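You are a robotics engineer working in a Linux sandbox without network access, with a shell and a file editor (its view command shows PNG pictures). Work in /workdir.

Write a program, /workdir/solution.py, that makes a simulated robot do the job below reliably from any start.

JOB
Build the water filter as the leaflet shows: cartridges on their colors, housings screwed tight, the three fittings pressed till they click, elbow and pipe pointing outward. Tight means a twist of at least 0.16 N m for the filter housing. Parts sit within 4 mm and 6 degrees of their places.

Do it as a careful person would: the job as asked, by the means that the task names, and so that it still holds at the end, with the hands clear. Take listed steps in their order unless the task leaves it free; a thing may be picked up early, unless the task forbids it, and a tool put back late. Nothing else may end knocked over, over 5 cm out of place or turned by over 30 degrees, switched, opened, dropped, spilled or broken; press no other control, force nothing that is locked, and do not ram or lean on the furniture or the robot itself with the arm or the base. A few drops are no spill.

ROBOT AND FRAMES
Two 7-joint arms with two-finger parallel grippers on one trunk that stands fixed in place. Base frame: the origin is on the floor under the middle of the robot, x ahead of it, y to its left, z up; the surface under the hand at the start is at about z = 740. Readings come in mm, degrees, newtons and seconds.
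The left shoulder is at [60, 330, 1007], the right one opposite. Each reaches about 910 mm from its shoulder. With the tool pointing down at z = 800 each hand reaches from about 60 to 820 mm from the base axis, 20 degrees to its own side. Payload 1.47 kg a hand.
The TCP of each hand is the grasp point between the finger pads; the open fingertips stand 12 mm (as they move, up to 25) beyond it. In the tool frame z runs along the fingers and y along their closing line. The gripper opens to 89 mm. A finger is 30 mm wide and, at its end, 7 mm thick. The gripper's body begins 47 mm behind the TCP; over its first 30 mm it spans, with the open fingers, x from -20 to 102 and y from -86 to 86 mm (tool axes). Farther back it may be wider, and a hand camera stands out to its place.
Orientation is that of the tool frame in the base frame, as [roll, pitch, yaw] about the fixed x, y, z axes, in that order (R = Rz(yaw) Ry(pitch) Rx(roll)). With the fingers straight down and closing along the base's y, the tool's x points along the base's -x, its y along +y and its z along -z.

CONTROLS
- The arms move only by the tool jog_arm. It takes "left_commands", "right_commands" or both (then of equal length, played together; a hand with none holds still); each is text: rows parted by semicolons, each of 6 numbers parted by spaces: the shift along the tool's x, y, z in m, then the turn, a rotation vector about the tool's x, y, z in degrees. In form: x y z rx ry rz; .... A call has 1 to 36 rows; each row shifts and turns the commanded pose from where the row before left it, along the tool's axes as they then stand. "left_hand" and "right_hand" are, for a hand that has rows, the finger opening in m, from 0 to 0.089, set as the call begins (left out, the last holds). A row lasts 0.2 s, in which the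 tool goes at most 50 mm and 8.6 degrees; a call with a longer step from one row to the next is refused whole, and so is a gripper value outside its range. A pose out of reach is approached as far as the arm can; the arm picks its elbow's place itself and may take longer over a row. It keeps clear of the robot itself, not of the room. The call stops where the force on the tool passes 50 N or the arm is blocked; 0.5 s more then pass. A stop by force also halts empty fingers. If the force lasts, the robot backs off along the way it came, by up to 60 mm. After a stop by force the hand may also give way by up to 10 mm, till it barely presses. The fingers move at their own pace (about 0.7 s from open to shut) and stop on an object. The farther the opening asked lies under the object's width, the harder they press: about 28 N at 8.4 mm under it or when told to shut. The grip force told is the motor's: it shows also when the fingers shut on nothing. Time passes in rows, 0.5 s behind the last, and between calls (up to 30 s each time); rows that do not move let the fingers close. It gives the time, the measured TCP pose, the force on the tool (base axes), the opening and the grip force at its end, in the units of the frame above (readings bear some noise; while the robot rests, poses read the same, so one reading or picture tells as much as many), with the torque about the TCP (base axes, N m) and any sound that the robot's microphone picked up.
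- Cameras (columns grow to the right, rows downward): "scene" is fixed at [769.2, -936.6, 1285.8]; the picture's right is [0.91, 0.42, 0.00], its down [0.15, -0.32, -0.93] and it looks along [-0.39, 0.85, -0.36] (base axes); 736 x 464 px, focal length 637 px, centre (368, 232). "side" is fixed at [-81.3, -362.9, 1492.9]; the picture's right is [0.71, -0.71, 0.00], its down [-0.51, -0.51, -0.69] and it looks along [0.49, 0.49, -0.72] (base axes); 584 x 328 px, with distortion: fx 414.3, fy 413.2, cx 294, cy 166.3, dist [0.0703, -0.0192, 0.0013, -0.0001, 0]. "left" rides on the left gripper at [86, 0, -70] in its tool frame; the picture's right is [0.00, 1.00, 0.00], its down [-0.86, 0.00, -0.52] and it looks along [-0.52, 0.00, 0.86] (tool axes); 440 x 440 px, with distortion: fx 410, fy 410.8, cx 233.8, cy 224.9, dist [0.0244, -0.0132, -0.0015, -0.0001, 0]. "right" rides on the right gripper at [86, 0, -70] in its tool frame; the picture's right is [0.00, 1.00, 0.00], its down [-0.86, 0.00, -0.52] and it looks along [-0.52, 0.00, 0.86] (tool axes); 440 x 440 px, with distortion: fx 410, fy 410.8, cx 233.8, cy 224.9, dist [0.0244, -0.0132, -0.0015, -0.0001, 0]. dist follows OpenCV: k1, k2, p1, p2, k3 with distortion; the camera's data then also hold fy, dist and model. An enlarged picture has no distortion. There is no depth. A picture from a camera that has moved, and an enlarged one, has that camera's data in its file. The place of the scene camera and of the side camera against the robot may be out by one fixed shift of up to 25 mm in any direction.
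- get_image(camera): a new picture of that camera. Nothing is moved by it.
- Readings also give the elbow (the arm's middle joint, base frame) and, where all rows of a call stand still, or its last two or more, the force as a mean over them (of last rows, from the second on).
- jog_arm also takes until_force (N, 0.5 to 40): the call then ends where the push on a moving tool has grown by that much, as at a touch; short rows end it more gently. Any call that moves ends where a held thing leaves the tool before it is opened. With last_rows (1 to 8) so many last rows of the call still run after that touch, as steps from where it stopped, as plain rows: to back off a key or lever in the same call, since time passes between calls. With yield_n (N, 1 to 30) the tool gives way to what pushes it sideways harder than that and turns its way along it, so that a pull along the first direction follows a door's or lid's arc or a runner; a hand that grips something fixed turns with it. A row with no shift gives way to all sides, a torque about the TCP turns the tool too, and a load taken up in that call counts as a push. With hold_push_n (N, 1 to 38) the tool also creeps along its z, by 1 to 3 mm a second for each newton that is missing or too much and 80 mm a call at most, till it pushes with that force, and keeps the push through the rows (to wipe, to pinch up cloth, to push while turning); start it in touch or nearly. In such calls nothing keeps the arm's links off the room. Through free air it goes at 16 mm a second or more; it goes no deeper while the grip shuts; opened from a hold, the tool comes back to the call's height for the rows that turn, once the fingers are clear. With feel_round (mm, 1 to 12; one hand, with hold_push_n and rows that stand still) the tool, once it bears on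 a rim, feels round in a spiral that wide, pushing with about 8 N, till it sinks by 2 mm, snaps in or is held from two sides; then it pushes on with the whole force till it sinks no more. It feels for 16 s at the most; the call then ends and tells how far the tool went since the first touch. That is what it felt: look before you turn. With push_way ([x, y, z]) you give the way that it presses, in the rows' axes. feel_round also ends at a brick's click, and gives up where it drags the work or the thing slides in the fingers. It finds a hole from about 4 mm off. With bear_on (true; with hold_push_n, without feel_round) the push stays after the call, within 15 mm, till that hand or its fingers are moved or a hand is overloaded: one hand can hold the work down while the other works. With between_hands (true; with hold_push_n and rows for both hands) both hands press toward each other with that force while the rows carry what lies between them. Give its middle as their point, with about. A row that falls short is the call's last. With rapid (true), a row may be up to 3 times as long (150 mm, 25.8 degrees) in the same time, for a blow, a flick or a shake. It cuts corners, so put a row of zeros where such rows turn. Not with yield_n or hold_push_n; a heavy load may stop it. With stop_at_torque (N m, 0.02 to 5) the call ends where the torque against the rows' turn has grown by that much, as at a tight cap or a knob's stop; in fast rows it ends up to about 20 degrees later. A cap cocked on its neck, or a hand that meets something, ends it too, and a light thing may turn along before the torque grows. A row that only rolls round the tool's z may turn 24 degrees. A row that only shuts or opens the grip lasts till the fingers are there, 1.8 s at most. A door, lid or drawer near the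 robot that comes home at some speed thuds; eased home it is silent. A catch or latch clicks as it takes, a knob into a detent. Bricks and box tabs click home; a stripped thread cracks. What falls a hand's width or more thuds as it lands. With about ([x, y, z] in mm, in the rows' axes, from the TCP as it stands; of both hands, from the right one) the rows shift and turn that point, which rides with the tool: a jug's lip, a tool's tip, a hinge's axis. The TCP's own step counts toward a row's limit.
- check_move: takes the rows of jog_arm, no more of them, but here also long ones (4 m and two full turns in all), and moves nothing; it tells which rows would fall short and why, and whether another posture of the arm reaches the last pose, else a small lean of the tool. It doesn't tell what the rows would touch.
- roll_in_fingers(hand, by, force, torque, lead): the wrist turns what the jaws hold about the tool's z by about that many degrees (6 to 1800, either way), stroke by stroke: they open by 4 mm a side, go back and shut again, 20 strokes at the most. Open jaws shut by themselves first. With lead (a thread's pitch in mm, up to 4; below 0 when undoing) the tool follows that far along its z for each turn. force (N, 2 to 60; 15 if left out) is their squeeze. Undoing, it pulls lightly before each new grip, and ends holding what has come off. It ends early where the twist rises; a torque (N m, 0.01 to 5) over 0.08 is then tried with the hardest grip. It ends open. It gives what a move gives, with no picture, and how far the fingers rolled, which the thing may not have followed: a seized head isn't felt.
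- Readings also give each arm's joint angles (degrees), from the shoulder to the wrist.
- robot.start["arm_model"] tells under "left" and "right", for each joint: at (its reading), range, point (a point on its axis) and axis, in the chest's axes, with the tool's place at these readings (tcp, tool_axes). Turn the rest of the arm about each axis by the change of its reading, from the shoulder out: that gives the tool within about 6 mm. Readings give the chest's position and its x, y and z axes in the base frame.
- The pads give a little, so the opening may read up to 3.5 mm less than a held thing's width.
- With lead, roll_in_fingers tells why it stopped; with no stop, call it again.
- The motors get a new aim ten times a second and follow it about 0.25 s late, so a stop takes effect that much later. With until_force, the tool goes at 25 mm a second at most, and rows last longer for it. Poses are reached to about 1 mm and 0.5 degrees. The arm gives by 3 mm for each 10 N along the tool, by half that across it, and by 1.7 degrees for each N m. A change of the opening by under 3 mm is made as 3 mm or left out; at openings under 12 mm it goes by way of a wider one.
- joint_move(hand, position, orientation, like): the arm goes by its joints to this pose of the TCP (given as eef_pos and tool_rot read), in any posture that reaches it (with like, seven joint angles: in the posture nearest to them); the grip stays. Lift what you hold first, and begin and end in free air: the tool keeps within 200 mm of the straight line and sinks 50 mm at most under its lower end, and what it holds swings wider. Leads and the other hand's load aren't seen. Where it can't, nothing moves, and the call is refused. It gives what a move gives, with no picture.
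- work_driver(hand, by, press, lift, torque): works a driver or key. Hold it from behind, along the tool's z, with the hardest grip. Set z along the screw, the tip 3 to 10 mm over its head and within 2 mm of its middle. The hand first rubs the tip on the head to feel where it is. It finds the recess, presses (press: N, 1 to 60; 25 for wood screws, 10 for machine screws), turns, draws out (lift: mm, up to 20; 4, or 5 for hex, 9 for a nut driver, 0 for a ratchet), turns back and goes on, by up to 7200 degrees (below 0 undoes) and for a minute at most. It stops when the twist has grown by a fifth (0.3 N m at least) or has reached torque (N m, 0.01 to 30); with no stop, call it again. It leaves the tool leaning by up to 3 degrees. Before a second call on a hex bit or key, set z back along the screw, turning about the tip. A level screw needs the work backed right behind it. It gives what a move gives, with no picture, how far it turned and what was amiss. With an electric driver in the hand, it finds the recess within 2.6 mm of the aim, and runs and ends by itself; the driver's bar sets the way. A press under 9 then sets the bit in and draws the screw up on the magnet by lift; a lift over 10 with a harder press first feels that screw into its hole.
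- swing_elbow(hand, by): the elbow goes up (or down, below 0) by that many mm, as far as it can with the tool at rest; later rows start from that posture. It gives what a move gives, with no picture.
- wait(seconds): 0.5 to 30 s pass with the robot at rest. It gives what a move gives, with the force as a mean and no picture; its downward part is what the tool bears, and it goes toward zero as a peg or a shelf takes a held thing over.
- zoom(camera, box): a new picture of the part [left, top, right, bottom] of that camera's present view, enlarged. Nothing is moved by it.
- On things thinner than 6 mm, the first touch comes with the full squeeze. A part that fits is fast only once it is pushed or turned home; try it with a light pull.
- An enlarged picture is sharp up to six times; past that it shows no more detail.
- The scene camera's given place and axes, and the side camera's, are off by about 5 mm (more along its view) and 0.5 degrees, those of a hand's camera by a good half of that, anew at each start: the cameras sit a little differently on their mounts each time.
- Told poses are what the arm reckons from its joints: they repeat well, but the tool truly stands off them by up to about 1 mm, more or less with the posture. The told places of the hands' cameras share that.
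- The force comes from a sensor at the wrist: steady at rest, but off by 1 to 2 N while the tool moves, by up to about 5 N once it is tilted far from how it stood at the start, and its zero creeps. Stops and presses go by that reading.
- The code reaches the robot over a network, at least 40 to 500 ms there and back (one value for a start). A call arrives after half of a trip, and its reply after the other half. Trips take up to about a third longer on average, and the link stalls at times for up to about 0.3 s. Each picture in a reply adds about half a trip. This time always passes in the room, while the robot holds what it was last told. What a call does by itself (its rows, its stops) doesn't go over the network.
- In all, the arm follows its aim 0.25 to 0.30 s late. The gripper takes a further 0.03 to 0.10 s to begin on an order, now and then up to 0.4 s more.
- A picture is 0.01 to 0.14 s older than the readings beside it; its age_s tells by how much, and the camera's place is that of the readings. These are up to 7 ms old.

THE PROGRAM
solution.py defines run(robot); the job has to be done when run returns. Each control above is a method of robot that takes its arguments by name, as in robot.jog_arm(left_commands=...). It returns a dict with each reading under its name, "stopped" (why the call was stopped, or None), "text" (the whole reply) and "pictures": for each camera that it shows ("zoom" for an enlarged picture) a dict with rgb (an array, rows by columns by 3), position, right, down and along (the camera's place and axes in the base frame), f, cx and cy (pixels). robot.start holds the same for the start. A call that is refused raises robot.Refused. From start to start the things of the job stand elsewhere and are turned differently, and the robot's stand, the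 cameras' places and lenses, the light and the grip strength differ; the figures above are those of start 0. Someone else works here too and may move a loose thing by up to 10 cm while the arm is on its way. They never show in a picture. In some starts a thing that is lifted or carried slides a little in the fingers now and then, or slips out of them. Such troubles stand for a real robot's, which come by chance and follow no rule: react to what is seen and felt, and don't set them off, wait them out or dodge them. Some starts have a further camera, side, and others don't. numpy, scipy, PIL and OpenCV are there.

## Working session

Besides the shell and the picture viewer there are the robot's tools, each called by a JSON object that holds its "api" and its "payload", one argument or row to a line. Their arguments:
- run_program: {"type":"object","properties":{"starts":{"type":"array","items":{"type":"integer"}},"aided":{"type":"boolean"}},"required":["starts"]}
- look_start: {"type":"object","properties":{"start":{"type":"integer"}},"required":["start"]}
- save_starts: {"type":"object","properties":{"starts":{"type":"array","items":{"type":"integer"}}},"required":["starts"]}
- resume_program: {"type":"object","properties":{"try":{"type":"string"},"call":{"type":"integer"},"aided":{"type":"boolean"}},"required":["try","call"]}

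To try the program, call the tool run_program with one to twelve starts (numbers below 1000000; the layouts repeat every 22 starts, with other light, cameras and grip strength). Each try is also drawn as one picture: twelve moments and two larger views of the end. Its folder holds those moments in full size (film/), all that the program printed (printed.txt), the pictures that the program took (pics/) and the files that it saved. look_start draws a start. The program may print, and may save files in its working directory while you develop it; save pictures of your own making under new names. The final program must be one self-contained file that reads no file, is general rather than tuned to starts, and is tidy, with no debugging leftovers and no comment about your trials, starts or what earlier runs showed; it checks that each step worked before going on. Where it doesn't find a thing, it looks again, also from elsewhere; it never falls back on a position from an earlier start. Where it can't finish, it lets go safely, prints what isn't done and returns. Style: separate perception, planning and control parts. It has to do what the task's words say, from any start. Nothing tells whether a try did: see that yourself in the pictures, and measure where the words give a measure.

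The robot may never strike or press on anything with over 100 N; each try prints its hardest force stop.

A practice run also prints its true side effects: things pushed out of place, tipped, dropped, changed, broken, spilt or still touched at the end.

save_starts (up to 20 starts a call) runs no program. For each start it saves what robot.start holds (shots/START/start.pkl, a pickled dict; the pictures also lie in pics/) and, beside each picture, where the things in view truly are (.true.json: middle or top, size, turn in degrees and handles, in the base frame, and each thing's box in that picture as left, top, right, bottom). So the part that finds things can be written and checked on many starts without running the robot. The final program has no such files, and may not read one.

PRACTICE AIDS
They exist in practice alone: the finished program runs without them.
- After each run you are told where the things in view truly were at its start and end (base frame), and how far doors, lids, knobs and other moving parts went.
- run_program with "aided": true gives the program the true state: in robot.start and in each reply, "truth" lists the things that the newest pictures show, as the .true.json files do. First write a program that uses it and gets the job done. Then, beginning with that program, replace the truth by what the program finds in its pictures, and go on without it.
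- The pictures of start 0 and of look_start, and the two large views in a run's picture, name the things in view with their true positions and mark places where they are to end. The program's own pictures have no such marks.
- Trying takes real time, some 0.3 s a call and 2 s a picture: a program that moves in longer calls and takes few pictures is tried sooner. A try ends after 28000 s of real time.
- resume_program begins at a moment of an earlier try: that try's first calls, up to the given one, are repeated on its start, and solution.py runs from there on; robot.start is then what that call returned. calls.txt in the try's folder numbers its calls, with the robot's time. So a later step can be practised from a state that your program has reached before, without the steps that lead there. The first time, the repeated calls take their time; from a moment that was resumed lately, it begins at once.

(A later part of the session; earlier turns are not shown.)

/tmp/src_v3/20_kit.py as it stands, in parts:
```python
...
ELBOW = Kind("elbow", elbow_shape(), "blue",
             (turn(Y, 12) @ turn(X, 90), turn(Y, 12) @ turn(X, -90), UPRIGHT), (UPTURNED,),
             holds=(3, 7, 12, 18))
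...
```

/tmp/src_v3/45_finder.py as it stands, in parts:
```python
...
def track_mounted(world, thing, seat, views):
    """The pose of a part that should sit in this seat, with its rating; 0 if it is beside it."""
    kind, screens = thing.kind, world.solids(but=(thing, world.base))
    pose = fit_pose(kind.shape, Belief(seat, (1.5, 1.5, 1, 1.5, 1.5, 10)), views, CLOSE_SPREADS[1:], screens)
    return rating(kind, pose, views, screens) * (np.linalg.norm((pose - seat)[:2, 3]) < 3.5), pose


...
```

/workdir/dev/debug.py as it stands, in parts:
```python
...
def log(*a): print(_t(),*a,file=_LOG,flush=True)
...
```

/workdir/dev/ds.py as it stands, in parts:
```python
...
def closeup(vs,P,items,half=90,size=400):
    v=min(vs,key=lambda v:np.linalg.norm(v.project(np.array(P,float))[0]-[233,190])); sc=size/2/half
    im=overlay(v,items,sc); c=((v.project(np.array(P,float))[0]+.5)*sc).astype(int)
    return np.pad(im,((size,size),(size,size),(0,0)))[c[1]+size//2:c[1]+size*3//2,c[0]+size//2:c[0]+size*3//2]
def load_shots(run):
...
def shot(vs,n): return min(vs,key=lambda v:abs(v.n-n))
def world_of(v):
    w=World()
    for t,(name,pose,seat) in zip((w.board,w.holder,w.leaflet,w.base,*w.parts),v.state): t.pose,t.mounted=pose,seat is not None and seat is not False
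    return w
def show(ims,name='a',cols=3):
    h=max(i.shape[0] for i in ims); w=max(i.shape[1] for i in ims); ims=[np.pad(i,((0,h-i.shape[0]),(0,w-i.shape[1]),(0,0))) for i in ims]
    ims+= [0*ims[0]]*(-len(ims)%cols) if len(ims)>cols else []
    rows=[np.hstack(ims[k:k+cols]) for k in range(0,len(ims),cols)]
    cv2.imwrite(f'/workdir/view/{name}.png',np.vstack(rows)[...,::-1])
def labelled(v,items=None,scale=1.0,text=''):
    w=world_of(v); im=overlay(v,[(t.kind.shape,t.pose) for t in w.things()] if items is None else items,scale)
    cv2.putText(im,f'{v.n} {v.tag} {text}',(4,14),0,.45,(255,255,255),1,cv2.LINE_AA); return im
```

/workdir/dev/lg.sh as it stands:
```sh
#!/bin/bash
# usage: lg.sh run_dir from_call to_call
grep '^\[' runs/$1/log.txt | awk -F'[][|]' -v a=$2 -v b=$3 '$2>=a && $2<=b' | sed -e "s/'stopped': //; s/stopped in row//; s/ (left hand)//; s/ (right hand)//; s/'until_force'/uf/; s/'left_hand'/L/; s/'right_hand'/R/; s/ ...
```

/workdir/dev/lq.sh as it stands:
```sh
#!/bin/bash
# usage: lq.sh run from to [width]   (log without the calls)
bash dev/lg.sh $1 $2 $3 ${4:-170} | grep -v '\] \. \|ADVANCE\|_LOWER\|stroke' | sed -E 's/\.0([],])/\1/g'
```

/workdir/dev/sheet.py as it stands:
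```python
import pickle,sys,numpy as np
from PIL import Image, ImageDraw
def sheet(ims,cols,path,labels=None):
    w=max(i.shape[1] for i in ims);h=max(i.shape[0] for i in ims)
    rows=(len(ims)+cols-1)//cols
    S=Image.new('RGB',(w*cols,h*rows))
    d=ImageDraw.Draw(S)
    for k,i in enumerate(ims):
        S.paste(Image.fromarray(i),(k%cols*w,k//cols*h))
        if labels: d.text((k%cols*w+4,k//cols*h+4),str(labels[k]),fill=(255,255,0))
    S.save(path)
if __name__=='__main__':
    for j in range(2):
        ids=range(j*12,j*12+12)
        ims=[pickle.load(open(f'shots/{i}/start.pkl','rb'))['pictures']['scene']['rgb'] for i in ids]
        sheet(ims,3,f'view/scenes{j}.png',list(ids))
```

```bash
cd /workdir && bash dev/lg.sh 016_start66 276 334 200; echo; bash dev/lg.sh 016_start66 200 208 200;  bash dev/lg.sh 016_start66 486 500 200
```

```text
[276|520] . jog_ {L: 0.0} [385.1 530.7 786.6] F [0.1 0.5 0. ] M [-0.04, 0.01, -0.02] o 58.1 {}
[277|521] . jog_ {} [385.1 530.3 831.8] F [0.4 0.3 -1. ] M [-0.01, 0.04, 0.01] o 58.1 {}
[277|521] PLACE left tilt52 w57 h64 play7.0 c0.5 at[427.3 36.6 854.1] z[0.01, 0.79, -0.62] q[53 41 1 85 -29 99 151]
[281|530] held housing 0.58 [427.6 43.3 954.3] in tool d[0.6 -0. 0.5] r[0.1 -2.4 -0.1] true[427.0, 43.0, 953.0] tilt4 yaw-174.0
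[281|530] track base 0.67 [402.2 129.5 774.5] d[0.2 -1.1 -0. ] r[-0. 0. 0.2] true[401.0, 130.0, 774.0] tilt0 yaw-90.0
[281|530] _LOWER 
[282|531] . jog_ {} [427.8 33.8 957.9] F [0.2 0.2 -0.7] M [-0.03, 0.0, 0.0] o 57.7 {}
[284|539] . jog_ {uf: 6} [427.4 33.8 861.1] F [-0.2 0.5 0.7] M [0.04, 0.01, -0.02] o 56.7 {" 32: TOUCH on the row's line, as far along as the tool got"}
[285|540] lowered False missing 7.9
[286|543] . jog_ {} [428.1 34.5 961.9] F [0. 0.3 -1. ] M [0.02, -0.01, -0.01] o 56.7 {}
[288|544] held housing 0.59 [428.4 41. 953.9] in tool d[-0.4 0. -0.3] r[-0. -0.2 -0. ] true[428.0, 41.0, 952.0] tilt2 yaw-170.0
[288|544] track base 0.67 [402.2 129.5 774.5] d[-0. -0. 0.] r[-0. 0. 0.1] true[401.0, 130.0, 774.0] tilt0 yaw-90.0
[288|544] _LOWER 
[289|545] . jog_ {} [427.2 34.4 957.4] F [0.2 0.1 -0.6] M [-0.02, 0.01, 0.0] o 56.7 {}
[291|553] . jog_ {uf: 6} [428.8 34.6 860.7] F [0. 0.5 0.5] M [-0.01, 0.01, -0.01] o 56.7 {" 32: TOUCH on the row's line, as far along as the tool got"}
[293|559] . jog_ {'hold_push_n': 8, 'feel_round': 4} [426.9 35.8 854.6] F [0.2 0.7 0.4] M [-0.02, -0.05, -0.04] o 56.7 {' 2: it sank and bears again, or is held from two sides; the commanded pose is n
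[294|560] lowered True missing 1.6
[295|561] . jog_ {L: 0.071} [426.9 35.8 854.6] F [0.1 0.6 0. ] M [-0.04, -0.01, -0.01] o 71.0 {}
[296|563] . jog_ {} [426.8 -13.4 889.1] F [-0.1 0.8 -0.2] M [-0.04, -0.01, -0.03] o 71.0 {}
[298|564] mounted housing 0.68 [427. 41.8 845.7] d[-1.1 0.5 0.4] r[0.7 -0. 0.7] head-89.6 true[427.0, 42.0, 845.0] tilt0 yaw-170.0
[298|564] ADVANCE housing
[298|564] SCREW housing
[298|564] APPROACH left tilt0 w57 h83 play7.0 c0.4 at[426.8 41.5 874.1] z[0.0, 0.01, -1.0] q[38 7 0 125 -1 49 144]
[302|569] mounted housing 0.70 [426.7 41.9 846. ] d[-0.3 0.1 0.3] r[-1.1 0.2 0.2] head-74.4 true[427.0, 42.0, 845.0] tilt0 yaw-170.0
[303|570] . jog_ {} [426.5 42.3 924.1] F [0.1 0.5 -0.1] M [-0.06, 0.0, -0.02] o 71.0 {}
[305|575] . jog_ {uf: 5} [426.6 41.3 873.7] F [0.1 0.6 0.2] M [-0.09, 0.01, -0.01] o 71.0 {}
[306|577] . jog_ {L: 0.0} [426.8 41.3 873.9] F [0.2 0.3 0.2] M [-0.06, 0.0, -0.01] o 57.7 {}
[307|585] . jog_ {'stop_at_torque': 0.1} [427.3 41.7 872.2] F [1.8 -0.7 -4.1] M [-0.13, -0.04, -0.05] o 57.7 {}
[307|585] stroke -300 -0.04
[308|587] . jog_ {L: 0.071} [427.4 41.6 871. ] F [0.2 0.5 0.1] M [-0.07, 0.02, -0.01] o 70.7 {}
[309|595] . jog_ {} [426.6 40.9 874.2] F [0.1 0.2 0.2] M [-0.03, 0.0, -0.02] o 70.7 {}
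[310|596] . jog_ {} [427. 42.2 873.1] F [0.1 0.2 0.2] M [-0.02, 0.02, -0.02] o 70.7 {}
[311|598] . jog_ {L: 0.0} [426.9 42.2 873.2] F [-0.1 0.2 0.2] M [-0.03, -0.01, -0.02] o 57.7 {}
[312|610] . jog_ {'stop_at_torque': 0.1} [426.3 42.1 871.6] F [2.3 -1.6 -3.8] M [-0.05, -0.08, 0.0] o 57.7 {}
[312|610] stroke -300 0.02
[313|612] . jog_ {L: 0.071} [426.2 42.1 869.1] F [-0.1 0.2 0.1] M [-0.02, -0.02, -0.01] o 71.0 {}
[314|620] . jog_ {} [426.6 41.4 873.3] F [-0.1 0.4 0. ] M [-0.07, -0.03, -0.04] o 71.0 {}
[315|621] . jog_ {} [427. 41.5 874.3] F [-0.1 0.5 0.1] M [-0.06, -0.02, -0.02] o 71.0 {}
[316|623] . jog_ {L: 0.0} [426.9 41.5 874.4] F [-0.3 0.2 0.2] M [-0.05, -0.04, -0.03] o 56.3 {}
[317|634] . jog_ {'stop_at_torque': 0.1} [427. 41.6 872.8] F [0.9 -0.4 -2.6] M [-0.06, -0.03, -0.06] o 56.3 {}
[317|634] stroke -300 -0.03
[318|636] . jog_ {L: 0.071} [426.4 41.7 874.2] F [0. 0.6 0.3] M [-0.08, 0.01, -0.02] o 70.7 {}
[319|644] . jog_ {} [426.5 41.8 873.8] F [-0.1 0.7 0.2] M [-0.1, -0.02, -0.02] o 70.7 {}
[320|645] . jog_ {} [426.6 41.7 873.7] F [-0.2 0.7 0.2] M [-0.1, -0.03, -0.01] o 70.7 {}
[321|646] . jog_ {L: 0.0} [426.7 41.7 873.8] F [-0.2 0.6 0.3] M [-0.1, -0.04, 0.03] o 57.7 {}
[322|651] . jog_ {'stop_at_torque': 0.1} [426.6 41.7 873. ] F [-0.4 1.3 0.2] M [-0.08, 0.01, -0.21] o 57.7 {' 22: the torque grew by the amount asked; the commanded pose is now the measured one'}
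[323|652] . jog_ {} [426.6 41.7 873. ] F [-0.5 0.7 0.2] M [-0.11, -0.02, 0.2] o 57.7 {}
[324|653] . jog_ {} [426.6 41.7 872.9] F [-0.5 0.5 0. ] M [-0.09, -0.05, 0.23] o 57.7 {}
[325|654] . jog_ {} [426.6 41.7 872.9] F [-0.5 0.2 0. ] M [-0.05, -0.07, 0.26] o 57.7 {}
[326|654] . jog_ {} [426.6 41.7 872.9] F [-0.1 0.3 0.1] M [-0.1, 0.0, 0.27] o 57.7 {}
[327|655] . jog_ {} [426.6 41.7 872.9] F [-0.1 0.2 0. ] M [-0.1, 0.0, 0.27] o 57.7 {}
[328|656] . jog_ {} [426.5 42.1 872.9] F [-1. 1. 0.4] M [-0.17, 0.01, 0.8] o 58.1 {}
[328|656] stroke -182 0.77
[329|657] . jog_ {L: 0.071} [426.3 41.6 873. ] F [-0.1 0.6 0.2] M [-0.09, -0.03, -0.02] o 71.0 {}
[330|659] . jog_ {} [426.5 41.4 933.5] F [-0.1 0.8 0. ] M [-0.11, -0.02, -0.02] o 71.0 {}
[332|660] mounted housing 0.69 [426.8 41.9 839.3] d[0.1 0. 0.3] r[0.9 0. -1.1] head-75.6 true[426.0, 42.0, 839.0] tilt0 yaw-170.0
[332|660] ADVANCE housing
[332|660] ADVANCE knob
[332|660] CARRY knob cost 1.6
[332|660] APPROACH left tilt15 w28 h36 play7.0 c0.0 at[272.6 58.4 788.1] z[0.26, 0.02, -0.97] q[47 -4 7 159 -36 21 -88]
[333|662] . jog_ {L: 0.042} [426.5 41.1 933.6] F [-0.1 0.7 0. ] M [-0.09, -0.03, -0.02] o 42.0 {}

[200|355] . jog_ {L: 0.071} [428.2 217.7 873.9] F [0.1 0.4 0.2] M [-0.06, 0.01, -0.02] o 70.7 {}
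[201|363] . jog_ {} [428.7 218.4 873.7] F [0.2 0.6 0.1] M [-0.09, 0.02, -0.02] o 70.7 {}
[202|364] . jog_ {} [428.5 217.6 873.7] F [0.2 0.5 0.3] M [-0.07, 0.01, -0.01] o 70.7 {}
[203|366] . jog_ {L: 0.0} [428.6 217.6 873.8] F [0.3 0.4 0.2] M [-0.03, 0.03, -0.04] o 58.1 {}
[204|372] . jog_ {'stop_at_torque': 0.1} [428.2 217.8 872.8] F [0.5 1.4 0.1] M [-0.06, 0.04, -0.15] o 58.1 {' 20: the torque grew by the amount asked; the commanded pose is now the measured one'}
[205|373] . jog_ {} [428.2 217.9 872.8] F [0.1 0.7 0.2] M [-0.09, 0.01, 0.13] o 58.1 {}
[206|373] . jog_ {} [428.2 217.9 872.8] F [0.4 0.2 0.1] M [-0.04, 0.05, 0.17] o 58.1 {}
[207|374] . jog_ {} [428.2 217.9 872.8] F [0.1 0.3 0.2] M [-0.06, 0.0, 0.2] o 58.1 {}
[208|375] . jog_ {} [428.2 217.9 872.7] F [0.2 0.2 0.4] M [-0.05, 0.01, 0.23] o 58.1 {}
[208|375] stroke -170 0.27
[486|893] . jog_ {} [353.2 15. 954.7] F [-0.3 1.2 0.3] M [-0.2, -0.07, -0.01] o 23.4 {}
[488|897] . jog_ {uf: 5} [353.3 15.7 904.4] F [-0.6 1.2 -0.2] M [-0.18, -0.09, -0.01] o 23.4 {}
[489|898] . jog_ {L: 0.0} [353.4 15.6 904.6] F [-0.6 1.1 0.1] M [-0.16, -0.14, -0.02] o 10.1 {}
[490|902] . jog_ {'stop_at_torque': 0.4} [353.4 15.5 904.6] F [-0.6 1.1 -0.1] M [-0.21, -0.06, -0.01] o 10.1 {}
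[491|903] . jog_ {L: 0.024} [353.4 15.5 904.6] F [-0.7 1.3 -0.1] M [-0.19, -0.11, -0.02] o 24.1 {}
[492|905] . jog_ {} [353.2 15.8 965.3] F [-0.4 1. -0.1] M [-0.14, -0.06, -0.02] o 24.1 {}
[494|906] mounted pipe 0.58 [354.1 -9. 850.6] d[0.4 -0.7 0.1] r[-0.2 -0.1 1.5] head-88.8 true[354.0, -10.0, 851.0] tilt0 yaw-89.0
[494|906] ADVANCE pipe
[494|906] PRESS pipe
[494|906] APPROACH left tilt40 w10 h69 play5.0 c0.0 at[348.7 15.1 854.8] z[0.64, 0.01, -0.77] q[42 -3 15 148 -72 34 120]
[495|907] . jog_ {L: 0.02} [353.3 15.8 965.2] F [-0.6 1.3 -0.4] M [-0.19, -0.09, -0.02] o 19.9 {}
[495|907] SETBACK the left arm has no free way
[495|907] ADVANCE pipe
[495|907] PRESS pipe
[495|907] APPROACH left tilt40 w10 h69 play5.0 c0.0 at[348.7 15.1 854.8] z[0.64, 0.01, -0.77] q[42 -3 15 148 -72 34 -60]
[495|907] SETBACK the left arm has no free way
[495|907] ADVANCE pipe
[495|907] PRESS pipe
[495|907] APPROACH right tilt40 w10 h69 play5.0 c0.4 at[350. 18.4 854.8] z[0.46, -0.45, -0.76] q[65 17 2 120 -41 67 135]
[497|914] . jog_ {R: 0.02} [290.3 -439.7 1121.8] F [0.5 -0.1 0.7] M [0.03, 0.09, 0.0] o 19.9 {}
```

```bash
cd /workdir && cat > /tmp/tw.py <<'E'
import re,glob
for f in sorted(glob.glob('/workdir/runs/01[56]_*/log.txt')):
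    L=open(f).read().split('\n')
    for i,l in enumerate(L):
        m=re.search(r'stroke (\S+) (\S+)',l)
        if m and float(m[2])>.1:
            j=i-1; seq=[]
            while 'stop_at_torque' not in L[j]: seq.insert(0,L[j]); j-=1
            mz=lambda l: float(re.search(r"M \[\S+ \S+ (\S+)\]",l)[1])
            idle=[mz(x) for x in L[j-4:j] if ' M [' in x]
            print(f.split('/')[3][4:],'idle',idle,'stop',mz(L[j]),[mz(x) for x in seq],m[1])
E
python3 /tmp/tw.py; sed -n 200,206p runs/016_start66/calls.txt | cut -c1-200
```

```text
start3 idle [0.01, 0.01, 0.01, 0.01] stop -0.13 [0.2, 0.22, 0.26, 0.29] -174
start3 idle [0.02, 0.01, 0.02, 0.02] stop -0.14 [0.19, 0.24, 0.24, 0.26, 0.3] -176
start3 idle [0.01, 0.0, 0.0, 0.03] stop -0.18 [0.2, 0.23, 0.23, 0.3] -197
start4 idle [0.03, 0.03, 0.03, 0.03] stop -0.12 [0.21, 0.24, 0.23, 0.3] -172
start4 idle [0.03, 0.04, 0.03, 0.03] stop -0.11 [0.2, 0.24, 0.27, 0.28, 0.34] -175
start4 idle [0.05, 0.03, 0.03, 0.06] stop -0.11 [0.25, 0.27, 0.28, 0.33] -174
start5 idle [-0.02, -0.01, -0.01, -0.01] stop -0.16 [0.16, 0.19, 0.22, 0.25] -171
start5 idle [0.0, -0.01, -0.01, -0.01] stop -0.11 [0.13, 0.16, 0.19, 0.22, 0.26] -172
start5 idle [-0.03, -0.03, -0.03, -0.03] stop -0.16 [0.15, 0.17, 0.2, 0.23] -172
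start6 idle [0.01, 0.03, 0.02, 0.02] stop -0.11 [0.17, 0.21, 0.25, 0.29] -175
start6 idle [0.04, 0.03, 0.04, 0.04] stop -0.13 [0.21, 0.25, 0.28, 0.31] -202
start6 idle [0.03, 0.02, 0.04, 0.04] stop -0.1 [0.2, 0.21, 0.24, 0.29, 0.33] -174
start66 idle [-0.02, -0.02, -0.01, -0.04] stop -0.15 [0.13, 0.17, 0.2, 0.23] -170
start66 idle [-0.01, -0.02, -0.01, -0.01] stop -0.16 [0.15, 0.19, 0.22, 0.25] -173
start66 idle [-0.02, -0.02, -0.01, 0.03] stop -0.21 [0.2, 0.23, 0.26, 0.27, 0.27, 0.8] -182
start67 idle [0.01, 0.0, 0.0, 0.02] stop -0.16 [0.19, 0.21, 0.25, 0.29] -174
start67 idle [0.0, 0.0, 0.0, -0.01] stop -0.13 [0.18, 0.21, 0.23, 0.28] -172
start67 idle [0.0, 0.0, 0.0, 0.0] stop -0.12 [0.16, 0.19, 0.22, 0.26] -171
start68 idle [0.02, 0.02, 0.02, 0.0] stop -0.13 [0.19, 0.22, 0.26] -170
start68 idle [0.02, 0.02, 0.02, 0.01] stop -0.14 [0.19, 0.23, 0.26, 0.3] -172
start68 idle [0.0, 0.01, 0.0, -0.01] stop -0.11 [0.13, 0.15, 0.2, 0.24, 0.29] -173
start73 idle [-0.01, -0.02, -0.01, -0.03] stop -0.13 [0.14, 0.17, 0.19, 0.24] -171
start73 idle [0.0, 0.0, 0.0, 0.0] stop -0.13 [0.16, 0.17, 0.23, 0.26] -171
start73 idle [0.01, 0.0, 0.0, 0.01] stop -0.15 [0.17, 0.19, 0.25, 0.26, 0.31] -175
start74 idle [-0.01, 0.0, 0.01, 0.02] stop -0.16 [0.19, 0.22, 0.25, 0.29] -173
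start74 idle [0.01, 0.0, 0.01, 0.01] stop -0.08 [0.17, 0.17, 0.26, 0.25, 0.31] -174
start74 idle [0.01, 0.0, 0.02, 0.02] stop -0.16 [0.2, 0.22, 0.24, 0.28] -172
start75 idle [0.0, 0.0, -0.01, 0.0] stop -0.14 [0.17, 0.19, 0.21, 0.26] -172
start75 idle [0.0, 0.0, 0.0, 0.0] stop -0.07 [0.15, 0.19, 0.22, 0.26] -172
start75 idle [0.01, 0.01, 0.01, 0.0] stop -0.14 [0.18, 0.21, 0.24, 0.28] -172
200 355.1 s jog_arm
201 363.0 s jog_arm
202 363.8 s jog_arm
203 365.5 s jog_arm
204 371.8 s jog_arm
205 372.6 s jog_arm
206 373.4 s jog_arm
```

```bash
cd /workdir && bash dev/lg.sh 016_start74 168 215 210; cat > /tmp/v.py <<'E'
exec(open('/workdir/dev/ds.py').read())
vs=load_shots('016_start74')
show([labelled(v,scale=1.1) for v in vs if 168<=v.n<=200][:4],cols=4)
E
python3 /tmp/v.py
```

```text
[168|295] . jog_ {L: 0.071} [556.4 434.4 843.5] F [-1.7 -0.3 0.1] M [0.09, -0.24, -0.12] o 70.7 {}
[170|296] track housing 0.38 [543.9 459.4 783. ] d[0.2 -0.2 1.9] r[3.4 -1.8 0.7] true[542.0, 462.0, 780.0] tilt90 yaw-153.0
[171|297] . jog_ {} [554.3 434.9 834.9] F [-1.7 -0.4 0.2] M [0.1, -0.23, -0.12] o 70.7 {}
[173|301] . jog_ {uf: 5} [546.9 454.6 789.6] F [-1.8 -0.3 0.2] M [0.08, -0.25, -0.13] o 70.7 {}
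[174|303] . jog_ {L: 0.0} [547. 454.4 789.6] F [-1.7 -0.5 0.3] M [0.1, -0.25, -0.14] o 57.5 {}
[175|305] . jog_ {} [546.4 453.9 833.9] F [-1.6 -0.3 -1. ] M [0.06, -0.22, -0.12] o 57.5 {}
[175|305] PLACE left tilt70 w57 h60 play7.0 c3.3 at[564.5 278.9 850.7] z[0.79, -0.51, -0.34] q[26 13 -33 145 132 58 24]
[179|311] held housing 0.55 [570.5 275. 959.9] in tool d[-5.8 -0.2 -1.5] r[-1.1 -2.9 -0.3] true[573.0, 273.0, 951.0] tilt176 yaw-127.0
[179|311] track base 0.19 [587.4 184.4 774.5] d[-0. -0.6 0. ] r[-0. -0. 0.2] true[587.0, 185.0, 774.0] tilt0 yaw-62.0
[179|311] _LOWER 
[180|312] . jog_ {} [564.4 279.2 953.8] F [4.7 0.3 -0.9] M [-0.04, 0.28, -0.33] o 57.5 {}
[182|316] . jog_ {uf: 6} [564.6 279.5 928.6] F [4.6 0.4 -0.6] M [-0.04, 0.29, -0.32] o 57.5 {" 8: TOUCH on the row's line, as far along as the tool got"}
[183|317] lowered False missing 83.2
[184|318] . jog_ {} [563.8 279.1 954.5] F [4.6 0.3 -1. ] M [-0.05, 0.26, -0.32] o 57.5 {}
[186|319] held housing 0.62 [570.2 274.5 954.4] in tool d[-0.4 -0.3 0.7] r[0.1 -0.4 -0.1] true[571.0, 274.0, 945.0] tilt179 yaw-127.0
[186|319] track base 0.19 [587.5 184.8 774.5] d[-0. -0.2 0. ] r[-0. -0. 0.2] true[587.0, 185.0, 774.0] tilt0 yaw-62.0
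[186|319] _LOWER 
[187|320] . jog_ {} [563.6 279.2 948.3] F [4.6 0.4 -0.8] M [-0.03, 0.29, -0.32] o 57.5 {}
[189|324] . jog_ {uf: 6} [564.3 279.4 928. ] F [4.6 0.5 -0.3] M [-0.02, 0.28, -0.33] o 57.5 {" 7: TOUCH on the row's line, as far along as the tool got"}
[191|342] . jog_ {'hold_push_n': 8, 'feel_round': 4} [564.4 280. 928. ] F [3.6 0.5 6.2] M [-0.04, 0.37, -0.39] o 57.5 {'the left tool went since the first touch': [0.3, 0.1, -0.2]}
[191|342] lowered False missing 82.9
[192|343] . jog_ {} [563.3 279.6 949.3] F [4.5 0.8 -1. ] M [-0.08, 0.26, -0.37] o 57.5 {}
[194|344] held housing 0.53 [570.5 275.1 949.5] in tool d[-0.2 0.2 0.4] r[-0.1 0.9 -0.1] true[571.0, 275.0, 940.0] tilt180 yaw-126.0
[194|344] track base 0.19 [586.9 185.3 774.5] d[-0.6 0.3 -0. ] r[-0. -0. 0.4] true[587.0, 185.0, 774.0] tilt0 yaw-62.0
[194|344] _LOWER 
[195|346] . jog_ {} [562.8 279.9 944.8] F [4.6 0.5 -1. ] M [-0.05, 0.26, -0.34] o 57.5 {}
[197|349] . jog_ {uf: 6} [563.8 279.3 928. ] F [4.5 0.9 0.8] M [0.01, 0.26, -0.31] o 57.5 {" 6: TOUCH on the row's line, as far along as the tool got"}
[199|367] . jog_ {'hold_push_n': 8, 'feel_round': 4} [563.3 279.5 927.8] F [4. 0.2 6.8] M [-0.13, 0.37, -0.39] o 57.5 {'the left tool went since the first touch': [0.2, -0.2, -0.2]}
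[199|367] lowered False missing 83.1
[200|368] . jog_ {} [562.4 281.2 949.2] F [4.4 0.9 -0.7] M [-0.06, 0.26, -0.38] o 57.5 {}
[200|368] SETBACK the housing doesn't go down to its place
[200|368] PUT_ASIDE 
[200|368] PLACE left tilt68 w58 h54 play7.0 c0.0 at[528.8 410.1 789. ] z[-0.17, -0.33, -0.93] q[-16 27 0 111 19 59 -149]
[204|378] held housing 0.41 [529.9 410.2 815.6] in tool d[-0.4 0. -0.1] r[0. 0.6 -0. ] true[525.0, 402.0, 815.0] tilt90 yaw-30.0
[204|378] _LOWER 
[205|379] . jog_ {} [527.9 410.1 818.6] F [-0.4 0.3 -1. ] M [-0.05, -0.05, 0.04] o 57.5 {}
[207|384] . jog_ {uf: 6} [529.1 409.9 790.7] F [-0.5 0.2 0.1] M [-0.08, -0.02, 0.04] o 57.5 {" 12: TOUCH on the row's line, as far along as the tool got"}
[208|385] lowered True missing 1.5
[209|386] . jog_ {L: 0.072} [529.1 409.9 790.7] F [-0.5 0.2 -0.2] M [-0.04, -0.05, 0.04] o 71.6 {}
[210|388] . jog_ {} [538.9 429.7 846.9] F [-0.4 0.1 -0.5] M [-0.04, -0.04, 0.02] o 71.6 {}
[210|388] REVIEW 
```

View /workdir/view/a.png

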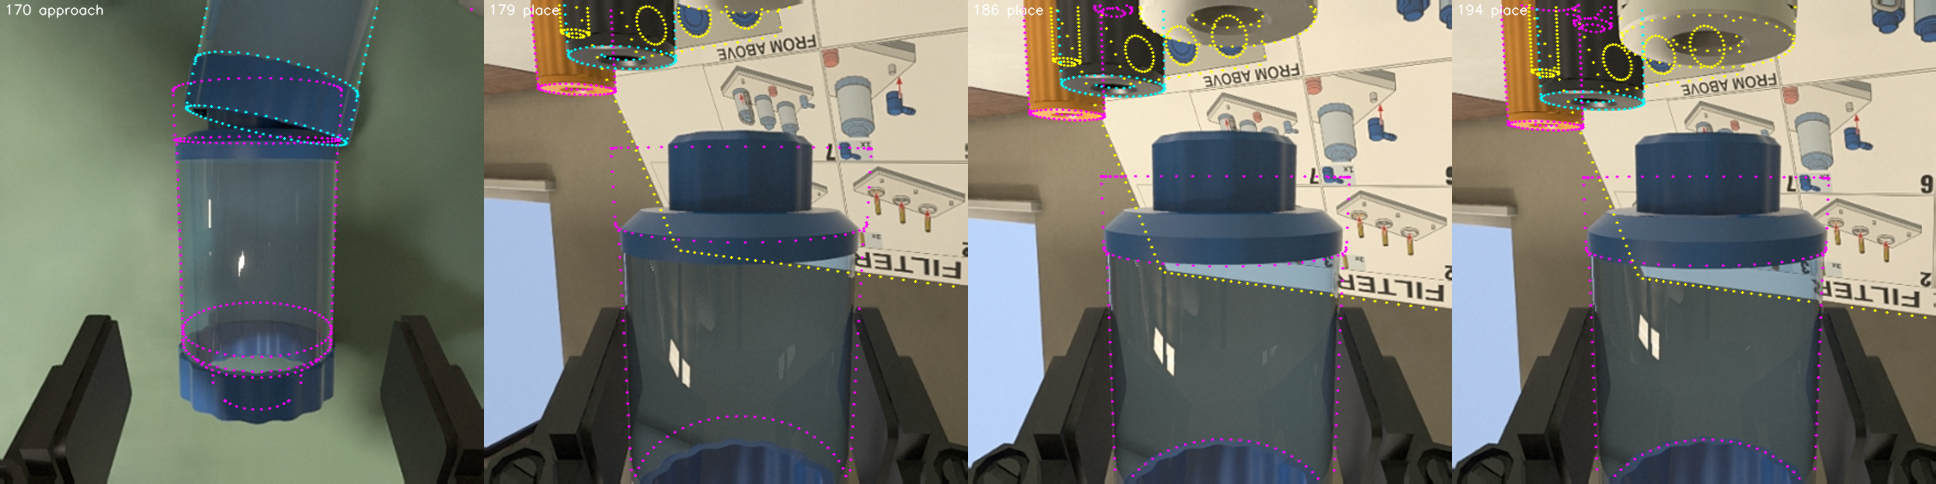

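```bash
cd /workdir && bash dev/lg.sh 016_start68 168 180 200; echo; bash dev/lg.sh 016_start73 414 426 200; echo; bash dev/lg.sh 016_start75 510 522 200; echo; grep -n "detect" runs/016_start75/log.txt | tail -8 | cut -c1-150
```

```text
[168|300] track housing 0.73 [620.5 63.7 780.6] d[-0.3 1.3 0. ] r[-0. 0. -0.5] true[621.0, 63.0, 780.0] tilt90 yaw173.0
[169|301] . jog_ {} [627.8 115. 825.6] F [0.1 -0.3 -0.5] M [-0.01, 0.01, 0.0] o 70.9 {}
[171|306] . jog_ {uf: 5} [623.2 84.2 786.5] F [0.1 -0.1 -0.3] M [-0.01, 0.02, 0.0] o 70.9 {}
[172|307] . jog_ {L: 0.0} [623.1 84.2 786.3] F [-0.1 0. -0.2] M [0.01, 0.01, 0.01] o 58.0 {}
[173|309] . jog_ {} [625.1 85. 837.8] F [-0.2 0.2 6.4] M [-0.06, 0.02, 0.0] o 0.0 {' 4: the held thing left the tool; the commanded pose is now the measured one'}
[174|311] SETBACK the housing slipped out of the fingers
[174|311] ADVANCE housing
[174|311] LOCATE housing
[175|312] . join {} [617.9 78.3 854.5] F [0.3 -1.8 3.3] M [0.3, 0.01, -0.03] o 0.0 {'stopped: the held thing left the tool; the commanded pose is now the measured one'}
[175|312] SETBACK the left arm was stopped on its way: stopped: the held thing left the tool; the commanded pose is now the measured one
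[175|312] REVIEW 
[178|318] . jog_ {R: 0.089} [303. -30. 1126.1] F [-0.5 0.4 -1. ] M [-0.05, -0.16, -0.03] o 88.8 {}

[414|1050] . jog_ {L: 0.0} [425.9 377.6 781. ] F [0.2 -0.1 0.9] M [-0.06, 0.0, 0.0] o 46.7 {}
[415|1052] . jog_ {} [425.6 377.8 825.6] F [0.2 0.4 0.7] M [-0.11, 0.01, 0.05] o 46.7 {}
[415|1052] PLACE left tilt45 w47 h35 play7.0 c0.5 at[388.2 190.1 819.6] z[0.04, -0.71, -0.71] q[14 -2 -12 154 68 49 39]
[419|1058] held elbow 0.80 [389.5 170.1 850.4] in tool d[-0.2 0.1 -0.2] r[-0.3 -0.2 -0.1] true[389.0, 171.0, 850.0] tilt1 yaw15.0
[419|1058] track base 0.69 [449.2 58. 774.5] d[0.9 -0.8 0. ] r[0. 0. -0.1] true[448.0, 59.0, 774.0] tilt0 yaw-90.0
[419|1058] _LOWER 
[420|1060] . jog_ {} [390.3 189. 862.9] F [0. 0.4 -0.6] M [-0.08, 0.02, 0.0] o 46.7 {}
[422|1064] . jog_ {uf: 6} [389.3 189. 834.2] F [0.2 0.5 0. ] M [-0.04, 0.03, -0.03] o 13.3 {' 8: the held thing left the tool; the commanded pose is now the measured one'}
[423|1066] SETBACK the elbow slipped out of the fingers
[424|1067] . jog_ {} [388.4 199.6 844.6] F [0. 0.3 -0.5] M [-0.07, 0.02, -0.01] o 0.0 {}
[424|1067] ADVANCE elbow
[424|1067] LOCATE elbow
[426|1071] . jog_ {L: 0.089} [358. 188.1 1107.1] F [-0.7 0.1 -1.1] M [-0.05, -0.14, 0.03] o 88.9 {}

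[510|1082] . jog_ {R: 0.024} [660.8 -363.2 814.6] F [-0.1 0.2 1.1] M [-0.15, 0.01, -0.01] o 24.1 {}
[512|1084] track pipe 0.41 [699.4 -310.6 761. ] d[2.3 0.8 -0. ] r[0.1 -0. 0.4] true[697.0, -311.0, 761.0] tilt94 yaw-13.0
[513|1085] . jog_ {} [665.2 -355.6 808.3] F [0.1 -0.5 1. ] M [-0.11, 0.02, 0.03] o 24.1 {}
[515|1090] . jog_ {uf: 5} [674.2 -313.4 780.6] F [-0.2 0.1 1. ] M [-0.14, -0.01, -0.02] o 24.1 {}
[516|1092] . jog_ {R: 0.0} [674.1 -313.6 780.6] F [-0.4 0.2 1.4] M [-0.12, -0.01, -0.01] o 10.1 {}
[517|1093] . jog_ {} [673.7 -313.8 825.3] F [0.1 -0.1 0.4] M [-0.13, 0.02, 0.01] o 10.1 {}
[517|1093] PLACE right tilt38 w10 h72 play7.0 c0.0 at[485.4 -126.5 857.4] z[0.53, -0.31, -0.79] q[31 5 6 137 -63 40 -63]
[518|1095] . join {} [624.8 -314.5 896.7] F [-0.1 0.1 0.7] M [-0.11, -0.01, -0.02] o 0.0 {'stopped: the held thing left the tool; the commanded pose is now the measured one'}
[519|1096] SETBACK the pipe slipped out of the fingers
[519|1096] ADVANCE pipe
[519|1096] LOCATE pipe
[521|1100] . jog_ {R: 0.089} [650.2 -348.8 1068.7] F [0. 0.1 1.2] M [-0.12, -0.02, 0.01] o 88.9 {}

14:[26|42]   detect black cartridge 0.82 (array([ 670.2, -136.1,  792. ]), [0.0, -0.0, 1.0]) 3s
15:[26|42]   detect white cartridge 0.60 (array([419.8,   9.2, 792. ]), [-0.0, -0.0, 1.0]) 5s
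16:[26|42]   detect pipe 0.15 (array([523.9, 408.4, 804.9]), [-0.0, 0.0, 1.0]) 91s
21:[58|120]   detect pipe 0.16 (array([ 395.1, -180.8,  804.9]), [0.0, -0.0, 1.0]) 92s
22:[58|120]   detect pipe 0.16 (array([ 395.1, -180.8,  804.9]), [0.0, -0.0, 1.0]) 92s
23:[85|192]   detect pipe 0.55 (array([ 698.2, -311.8,  762.2]), [-0.02, 1.0, -0.02]) 7s
24:[92|210]   detect pipe 0.66 (array([ 697.1, -311.4,  761. ]), [0.0, 1.0, -0.07]) 1s
430:[526|1105]   detect pipe 0.54 (array([ 629.1, -298.6,  769.6]), [0.05, 0.97, -0.23]) 2s
```

```bash
cd /workdir && bash dev/lg.sh 016_start74 530 546 200; echo; bash dev/lq.sh 016_start73 150 175; echo;  bash dev/lq.sh 016_start66 450 480; echo; bash dev/lq.sh 016_start73 470 600
```

```text
[531|1018] mounted elbow 0.66 [486.2 275.2 801.7] d[-0.1 -0.2 -0.1] r[0.1 -0.2 0.7] head118.9 true[487.0, 275.0, 801.0] tilt0 yaw-63.0
[531|1018] ADVANCE elbow
[531|1018] ADVANCE pipe
[531|1018] CARRY pipe ~ cost 4.1
[531|1018] APPROACH left tilt70 w10 h67 play7.0 c1.9 at[353.3 -124.2 782.7] z[-0.08, 0.4, -0.91] q[60 45 0 81 -7 77 -15]
[533|1027] . jog_ {L: 0.024} [357.9 -147.9 836.9] F [-1.3 0.6 -0.5] M [0.03, -0.17, -0.09] o 24.0 {}
[535|1028] track pipe 0.48 [378.4 -114.8 758. ] d[2.1 1.3 -2.9] r[-3.5 -1.4 -0.8] true[379.0, -116.0, 755.0] tilt87 yaw12.0
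[535|1028] SETBACK the pipe lies otherwise than planned for
[535|1028] ADVANCE pipe
[535|1028] CARRY pipe >L cost 4.2
[535|1028] APPROACH left tilt90 w22 h20 play7.0 c1.8 at[346. -75.5 778.5] z[-0.0, 0.01, -1.0] q[55 22 0 122 0 36 -24]
[537|1038] . jog_ {L: 0.036} [346.1 -76.2 838.1] F [-0.5 0.5 -1.2] M [-0.05, -0.08, 0.0] o 35.9 {}
[539|1039] track pipe 0.67 [378.2 -115. 755.2] d[-0.2 -0.2 -2.8] r[-5.2 1.4 0.6] true[379.0, -116.0, 755.0] tilt87 yaw12.0
[540|1041] . jog_ {} [346.6 -69.3 822.5] F [-0.6 0.4 -1.1] M [-0.04, -0.09, 0.02] o 35.9 {}
[542|1045] . jog_ {uf: 5} [345.9 -74.4 777.4] F [-1.1 0.8 0. ] M [-0.03, -0.03, 0.01] o 35.9 {" 14: TOUCH on the row's line, as far along as the tool got"}
[543|1046] . jog_ {L: 0.036} [346. -74.4 777.4] F [-1.2 0.5 -0.2] M [-0.04, -0.03, 0.01] o 35.6 {}
[544|1048] . jog_ {} [347.6 -69.4 836.9] F [-0.4 0.4 -1.3] M [-0.06, -0.06, 0.0] o 35.9 {}
[544|1048] SETBACK the hand met something on its way to the pipe
[544|1048] REVIEW 

[153|331] PLACE left tilt0 w40 h58 play7.0 c0.0 at[475.1 -29.3 841.9] z[0, 0, -1] q[41 23 0 108 0 49 86]
[157|336] held orange cartridge 0.83 [474.6 -29.4 875.6] in tool d[0.3 0.2 36. ] r[-0.3 -1. -0.1] true[474, -29, 874] tilt0 yaw9.0
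[157|336] track base 0.76 [449. 58.9 774.5] d[0. 0.3 0. ] r[-0. 0. 0.1] true[448, 59, 774] tilt0 yaw-90.0
[161|347] lowered True missing 2.0
[165|352] mounted orange cartridge 0.68 [475.5 -28.5 824.2] d[0.1 0.4 0.2] r[0.1 -0.4 -2.1] head-136.7 true[475, -28, 824] tilt0 yaw9.0
[165|352] CARRY housing cost 3.3
[165|352] APPROACH left tilt60 w57 h63 play7.0 c2.0 at[620.5 194. 787. ] z[-0.45, -0.22, -0.87] q[6 55 1 64 15 87 29]
[170|362] track housing 0.66 [615.2 191.6 782.2] d[1.5 1.1 1.7] r[0.6 -0.9 0. ] true[613, 191, 780] tilt90 yaw116.0
[175|373] PLACE left tilt60 w57 h63 play7.0 c0.4 at[472.9 153.2 852.9] z[0.23, -0.84, -0.5] q[15 7 -13 144 89 57 -146]

[452|836] mounted elbow 0.70 [355.5 256.5 801.6] d[-0.2 -0.3 -0.1] r[0.1 0. 0.5] head89.5 true[355, 257, 801] tilt0 yaw-93.0
[452|836] CARRY pipe >L cost 6.0
[452|836] APPROACH right tilt90 w22 h30 play7.0 c1.8 at[604.2 -6.5 780.9] z[-0.09, -0.16, -0.98] q[33 52 -1 69 -5 68 -26]
[457|848] track pipe 0.51 [600.5 30.8 759.9] d[0.3 -1.4 0.4] r[-3.7 -19.5 3.7] true[599, 30, 760] tilt101 yaw149.0
[457|848] SETBACK the pipe lies otherwise than planned for
[457|848] CARRY pipe ~ cost 6.6
[457|848] APPROACH left tilt70 w22 h28 play7.0 c3.0 at[604.7 -12.3 782.8] z[-0.19, -0.36, -0.91] q[23 48 3 80 26 57 71]
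[462|858] track pipe 0.51 [599.3 29.2 760.2] d[-1.3 -1.6 0.3] r[-0. 0. 0.5] true[599, 30, 760] tilt101 yaw149.0
[467|866] PLACE left tilt70 w22 h28 play7.0 c1.4 at[338.9 1.3 812.6] z[0.67, 0.66, -0.34] q[75 37 2 111 -54 89 154]
[472|873] held pipe 0.76 [341.9 38. 895.6] in tool d[0.7 0. 7.9] r[-0. -9.7 -0.2] true[338, 35, 898] tilt11 yaw149.0
[472|873] track base 0.66 [400.9 129.5 774.5] d[-0.1 -1.1 0. ] r[0. 0. 0.1] true[401, 130, 774] tilt0 yaw-90.0
[475|879] lowered True missing 1.7
[479|883] mounted pipe 0.43 [335.8 31.8 850.5] d[-0.5 0.3 0.5] r[-0.6 0.4 -1.8] head133.2 true[331, 28, 851] tilt0 yaw151.0
[479|883] ALIGN pipe
[479|883] APPROACH left tilt0 w10 h119 play7.0 c0.0 at[352.9 15. 904.5] z[-0.01, -0.01, -1] q[47 -3 0 131 1 51 -1]
[480|884] REFUSED joint_move was refused: it found no way there; nothing moved

[472|1163] held elbow 0.83 [410. 166. 849.5] in tool d[0. -0.4 -0.2] r[0.6 0. 0.6] true[409, 166, 849] tilt0 yaw134.0
[472|1163] track base 0.62 [449.3 58.9 774.5] d[-0.2 0.1 0. ] r[0. -0. -0.1] true[448, 59, 774] tilt0 yaw-90.0
[477|1190] lowered True missing 0.5
[481|1196] mounted elbow 0.75 [410.2 165.6 802.8] d[-0.3 -0.2 0.8] r[0.2 0.1 -3.6] head-49.1 true[409, 165, 802] tilt0 yaw131.0
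[481|1196] ALIGN elbow
[481|1196] APPROACH left tilt15 w24 h31 play7.0 c1.0 at[400.9 177.6 817.1] z[0.11, -0.23, -0.97] q[28 -7 -6 156 26 21 -65]
[486|1205] mounted elbow 0.75 [409.4 165.5 802.8] d[-0.7 -0.1 -0.1] r[-0.3 -0.4 0.4] head-48.8 true[409, 165, 802] tilt0 yaw131.0
[495|1222] mounted elbow 0.70 [408.5 182.7 802.8] d[-0.6 -0.2 0.1] r[-0. -0.2 -0.1] head50.2 true[408, 183, 802] tilt0 yaw-130.0
[495|1222] ALIGN elbow
[495|1222] APPROACH right tilt15 w47 h33 play7.0 c0.8 at[405.9 184.7 819.2] z[0.2, -0.16, -0.97] q[62 40 -2 85 -16 58 -70]
[501|1233] mounted elbow 0.67 [408.3 182.7 801.7] d[-0.2 -0.1 -1.1] r[-0.2 -0.2 1.4] head51.6 true[408, 183, 802] tilt0 yaw-130.0
[510|1250] mounted elbow 0.67 [401.9 184.8 801.4] d[0.7 -0.2 -0.3] r[0.1 -0.1 -1.6] head88.1 true[402, 185, 802] tilt0 yaw-94.0
[510|1250] PRESS elbow
[510|1250] APPROACH right tilt0 w0 h58 play5.0 c0.1 at[401.3 173. 842.6] z[0.01, 0.01, -1] q[56 33 0 92 0 54 -107]
[514|1256] mounted elbow 0.66 [401.6 185.3 801.3] d[-0.3 0.5 -0.1] r[-0.2 0. 0.2] head88.2 true[402, 185, 802] tilt0 yaw-94.0
[533|1288] mounted elbow 0.66 [401.2 185.4 801. ] d[-0.4 0.1 -0.3] r[-0.2 -0.2 0.2] head88.5 true[402, 185, 801] tilt0 yaw-94.0
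[533|1288] CARRY pipe ~ cost 3.7
[533|1288] APPROACH right tilt45 w10 h72 play7.0 c2.0 at[312.2 -273.1 781.9] z[0.01, 0.75, -0.66] q[-11 1 -9 161 58 57 20]
[538|1300] track pipe 0.57 [334.5 -264.4 761. ] d[-2.1 0.5 -0. ] r[-0.1 -0. 1.7] true[336, -265, 761] tilt93 yaw1.0
[543|1310] PLACE right tilt45 w10 h72 play7.0 c0.0 at[383.5 -45.3 856.9] z[0.61, -0.35, -0.71] q[55 6 5 137 -59 56 133]
[547|1317] held pipe 0.76 [414.7 -37.3 895.9] in tool d[-0.5 1.2 3.6] r[-1.1 1.9 0.8] true[414, -34, 899] tilt0 yaw59.0
[547|1317] track base 0.63 [448.1 58.3 774.5] d[-1.2 -0.6 -0. ] r[0. -0. 0.1] true[448, 59, 774] tilt0 yaw-90.0
[551|1326] lowered False missing 9.0
[554|1330] held pipe 0.77 [414.4 -36.3 890.6] in tool d[-4.9 0.4 5.6] r[-0.1 0.1 -0.2] true[414, -33, 902] tilt2 yaw59.0
[554|1330] track base 0.64 [448. 58.4 774.5] d[-0.1 0.1 -0. ] r[0. -0. 0.] true[448, 59, 774] tilt0 yaw-90.0
[557|1337] lowered True missing 2.3
[561|1342] mounted pipe 0.52 [413.1 -35. 849.7] d[-0.5 0.9 -0.2] r[0.1 -0.3 2.4] head60.9 true[413, -34, 851] tilt0 yaw63.0
[561|1342] ALIGN pipe
[561|1342] APPROACH right tilt0 w10 h119 play7.0 c0.3 at[401.3 -56.3 903.6] z[0, 0, -1] q[39 -2 0 130 0 51 158]
[565|1349] mounted pipe 0.45 [412.6 -34.8 849.7] d[-0.6 0.3 -0.1] r[0.1 0.3 1.2] head62.1 true[413, -34, 851] tilt0 yaw63.0
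[574|1369] mounted pipe 0.45 [402.4 -80.3 849.7] d[0.8 -0.2 0. ] r[-0. -0. 1.5] head-88.2 true[402, -81, 851] tilt0 yaw-90.0
[574|1369] PRESS pipe
[574|1369] APPROACH right tilt40 w10 h69 play5.0 c0.0 at[398. -52.9 854. ] z[0.47, -0.44, -0.76] q[54 10 3 130 -48 59 132]
[579|1379] mounted pipe 0.66 [402.7 -81.2 849.7] d[0.2 -0.9 -0. ] r[-1.7 -0.4 -1.8] head-90.0 true[402, -81, 851] tilt0 yaw-90.0
[596|1408] mounted pipe 0.62 [403. -81. 849.7] d[0.4 0.2 -0.1] r[-0.1 -0.3 1.2] head-88.8 true[402, -81, 850] tilt0 yaw-89.0
[598|1414] END real 2124 cpu 171 pics 79
```

```bash
cd /workdir && cat > /tmp/h.py <<'E'
import re,glob
wrap=lambda a:(a+180)%360-180
for f in sorted(glob.glob('/workdir/runs/01[456]_*/log.txt')):
    T=open(f).read()
    for k,off in (('elbow',180),('pipe',0)):
        o=[(float(m[1]),float(m[2])) for m in re.finditer(r'mounted '+k+r' .*head(\S+) .*yaw(\S+)',T) if m[2]!='None']
        if o: print(f.split('/')[3][1:],k,' '.join(f'{h:.0f}:{wrap(h-y-off):+.1f}' for h,y in o))
E
python3 /tmp/h.py; cat > /tmp/v.py <<'E'
exec(open('/workdir/dev/ds.py').read())
ims=[]
for run,ns in (('016_start73',(514,533)),('016_start66',(452,)),('016_start74',(531,))):
    vs=load_shots(run)
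    for n in ns:
        v=shot(vs,n); w=world_of(v); e=[p for p in w.parts if p.kind is ELBOW][0]
        r,p=track_mounted(w,e,e.pose,[v]); ims.append(closeup([v],e.middle,[(ELBOW.shape,p)],half=75,size=450))
show(ims,cols=4)
E
python3 /tmp/v.py
```

```text
14_start2 elbow -47:-1.7 -46:-0.8 42:-0.3 42:+0.5 92:+1.8 92:+2.2 93:+2.6
14_start2 pipe 180:+12.6 -178:+15.1 -90:+0.3 -90:+0.1 -90:+0.0
15_start3 elbow 165:+0.1 166:+0.5 77:+0.3 79:+2.1 79:+2.3
15_start3 pipe 46:+0.1 46:+0.4 -105:-0.1 -105:-0.1 -105:-0.2
15_start4 elbow 16:-0.1 16:+0.1 140:+0.8 140:+1.5 -179:+1.8 179:+0.3 180:+0.6
15_start4 pipe 166:+0.2 166:+0.2 -21:-0.9 -21:-0.6 -1:+0.0 -1:+0.1 -2:+0.2
15_start5 elbow 169:-0.4 168:-0.7 84:-0.5 86:+0.5 6:+0.6 6:+0.9 6:+0.9
15_start5 pipe 113:-0.2 112:-0.7 -174:-0.5 -173:+0.1 -172:-0.2
15_start6 elbow -81:-0.1 -80:+0.5 -156:+0.9 -156:+0.9 -156:+0.4
15_start6 pipe -137:-4.4 -136:-3.2 26:-1.3 26:-0.7 26:+0.4
16_start66 elbow -166:+0.1 -166:+0.2 111:+0.1 112:+1.2 89:+1.6 89:+2.0 90:+2.5
16_start66 pipe 133:-17.8 137:-3.2 -89:+0.2 -89:-0.3 -90:-0.5
16_start67 elbow -1:-1.3 1:+1.1 -118:+1.3 -119:+0.4 -119:+0.2
16_start67 pipe -148:-0.4 -147:+0.6 42:-0.5 42:+0.5 62:+0.3 62:-0.1 62:-0.1
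16_start68 elbow -47:-2.2 -45:-0.4 41:-0.3 42:+0.6 90:+1.5 91:+1.9 90:+2.5
16_start68 pipe -178:+10.6 -179:+9.6 -89:-0.3 -90:-0.5 -90:-0.5
16_start73 elbow 91:-171.1 -49:-0.1 -49:+0.2 50:+0.2 52:+1.6 88:+2.1 88:+2.2 88:+2.5
16_start73 pipe 61:-2.1 62:-0.9 -88:+1.8 -90:+0.0 -89:+0.2
16_start74 elbow -138:+0.4 -138:+0.3 136:+0.0 136:+0.1 117:+0.2 118:+1.2 119:+1.9
16_start74 pipe 146:-0.1 146:+0.2 -63:+0.4 -63:+0.2 -63:-0.2
16_start75 elbow -166:-1.1 -165:+0.4 110:+0.6 110:+1.1 90:+0.4 92:+2.0 92:+2.1
16_start75 pipe -86:-65.1 60:+0.3 61:+1.0 -91:-0.9 -90:-0.3 -91:+0.2
```

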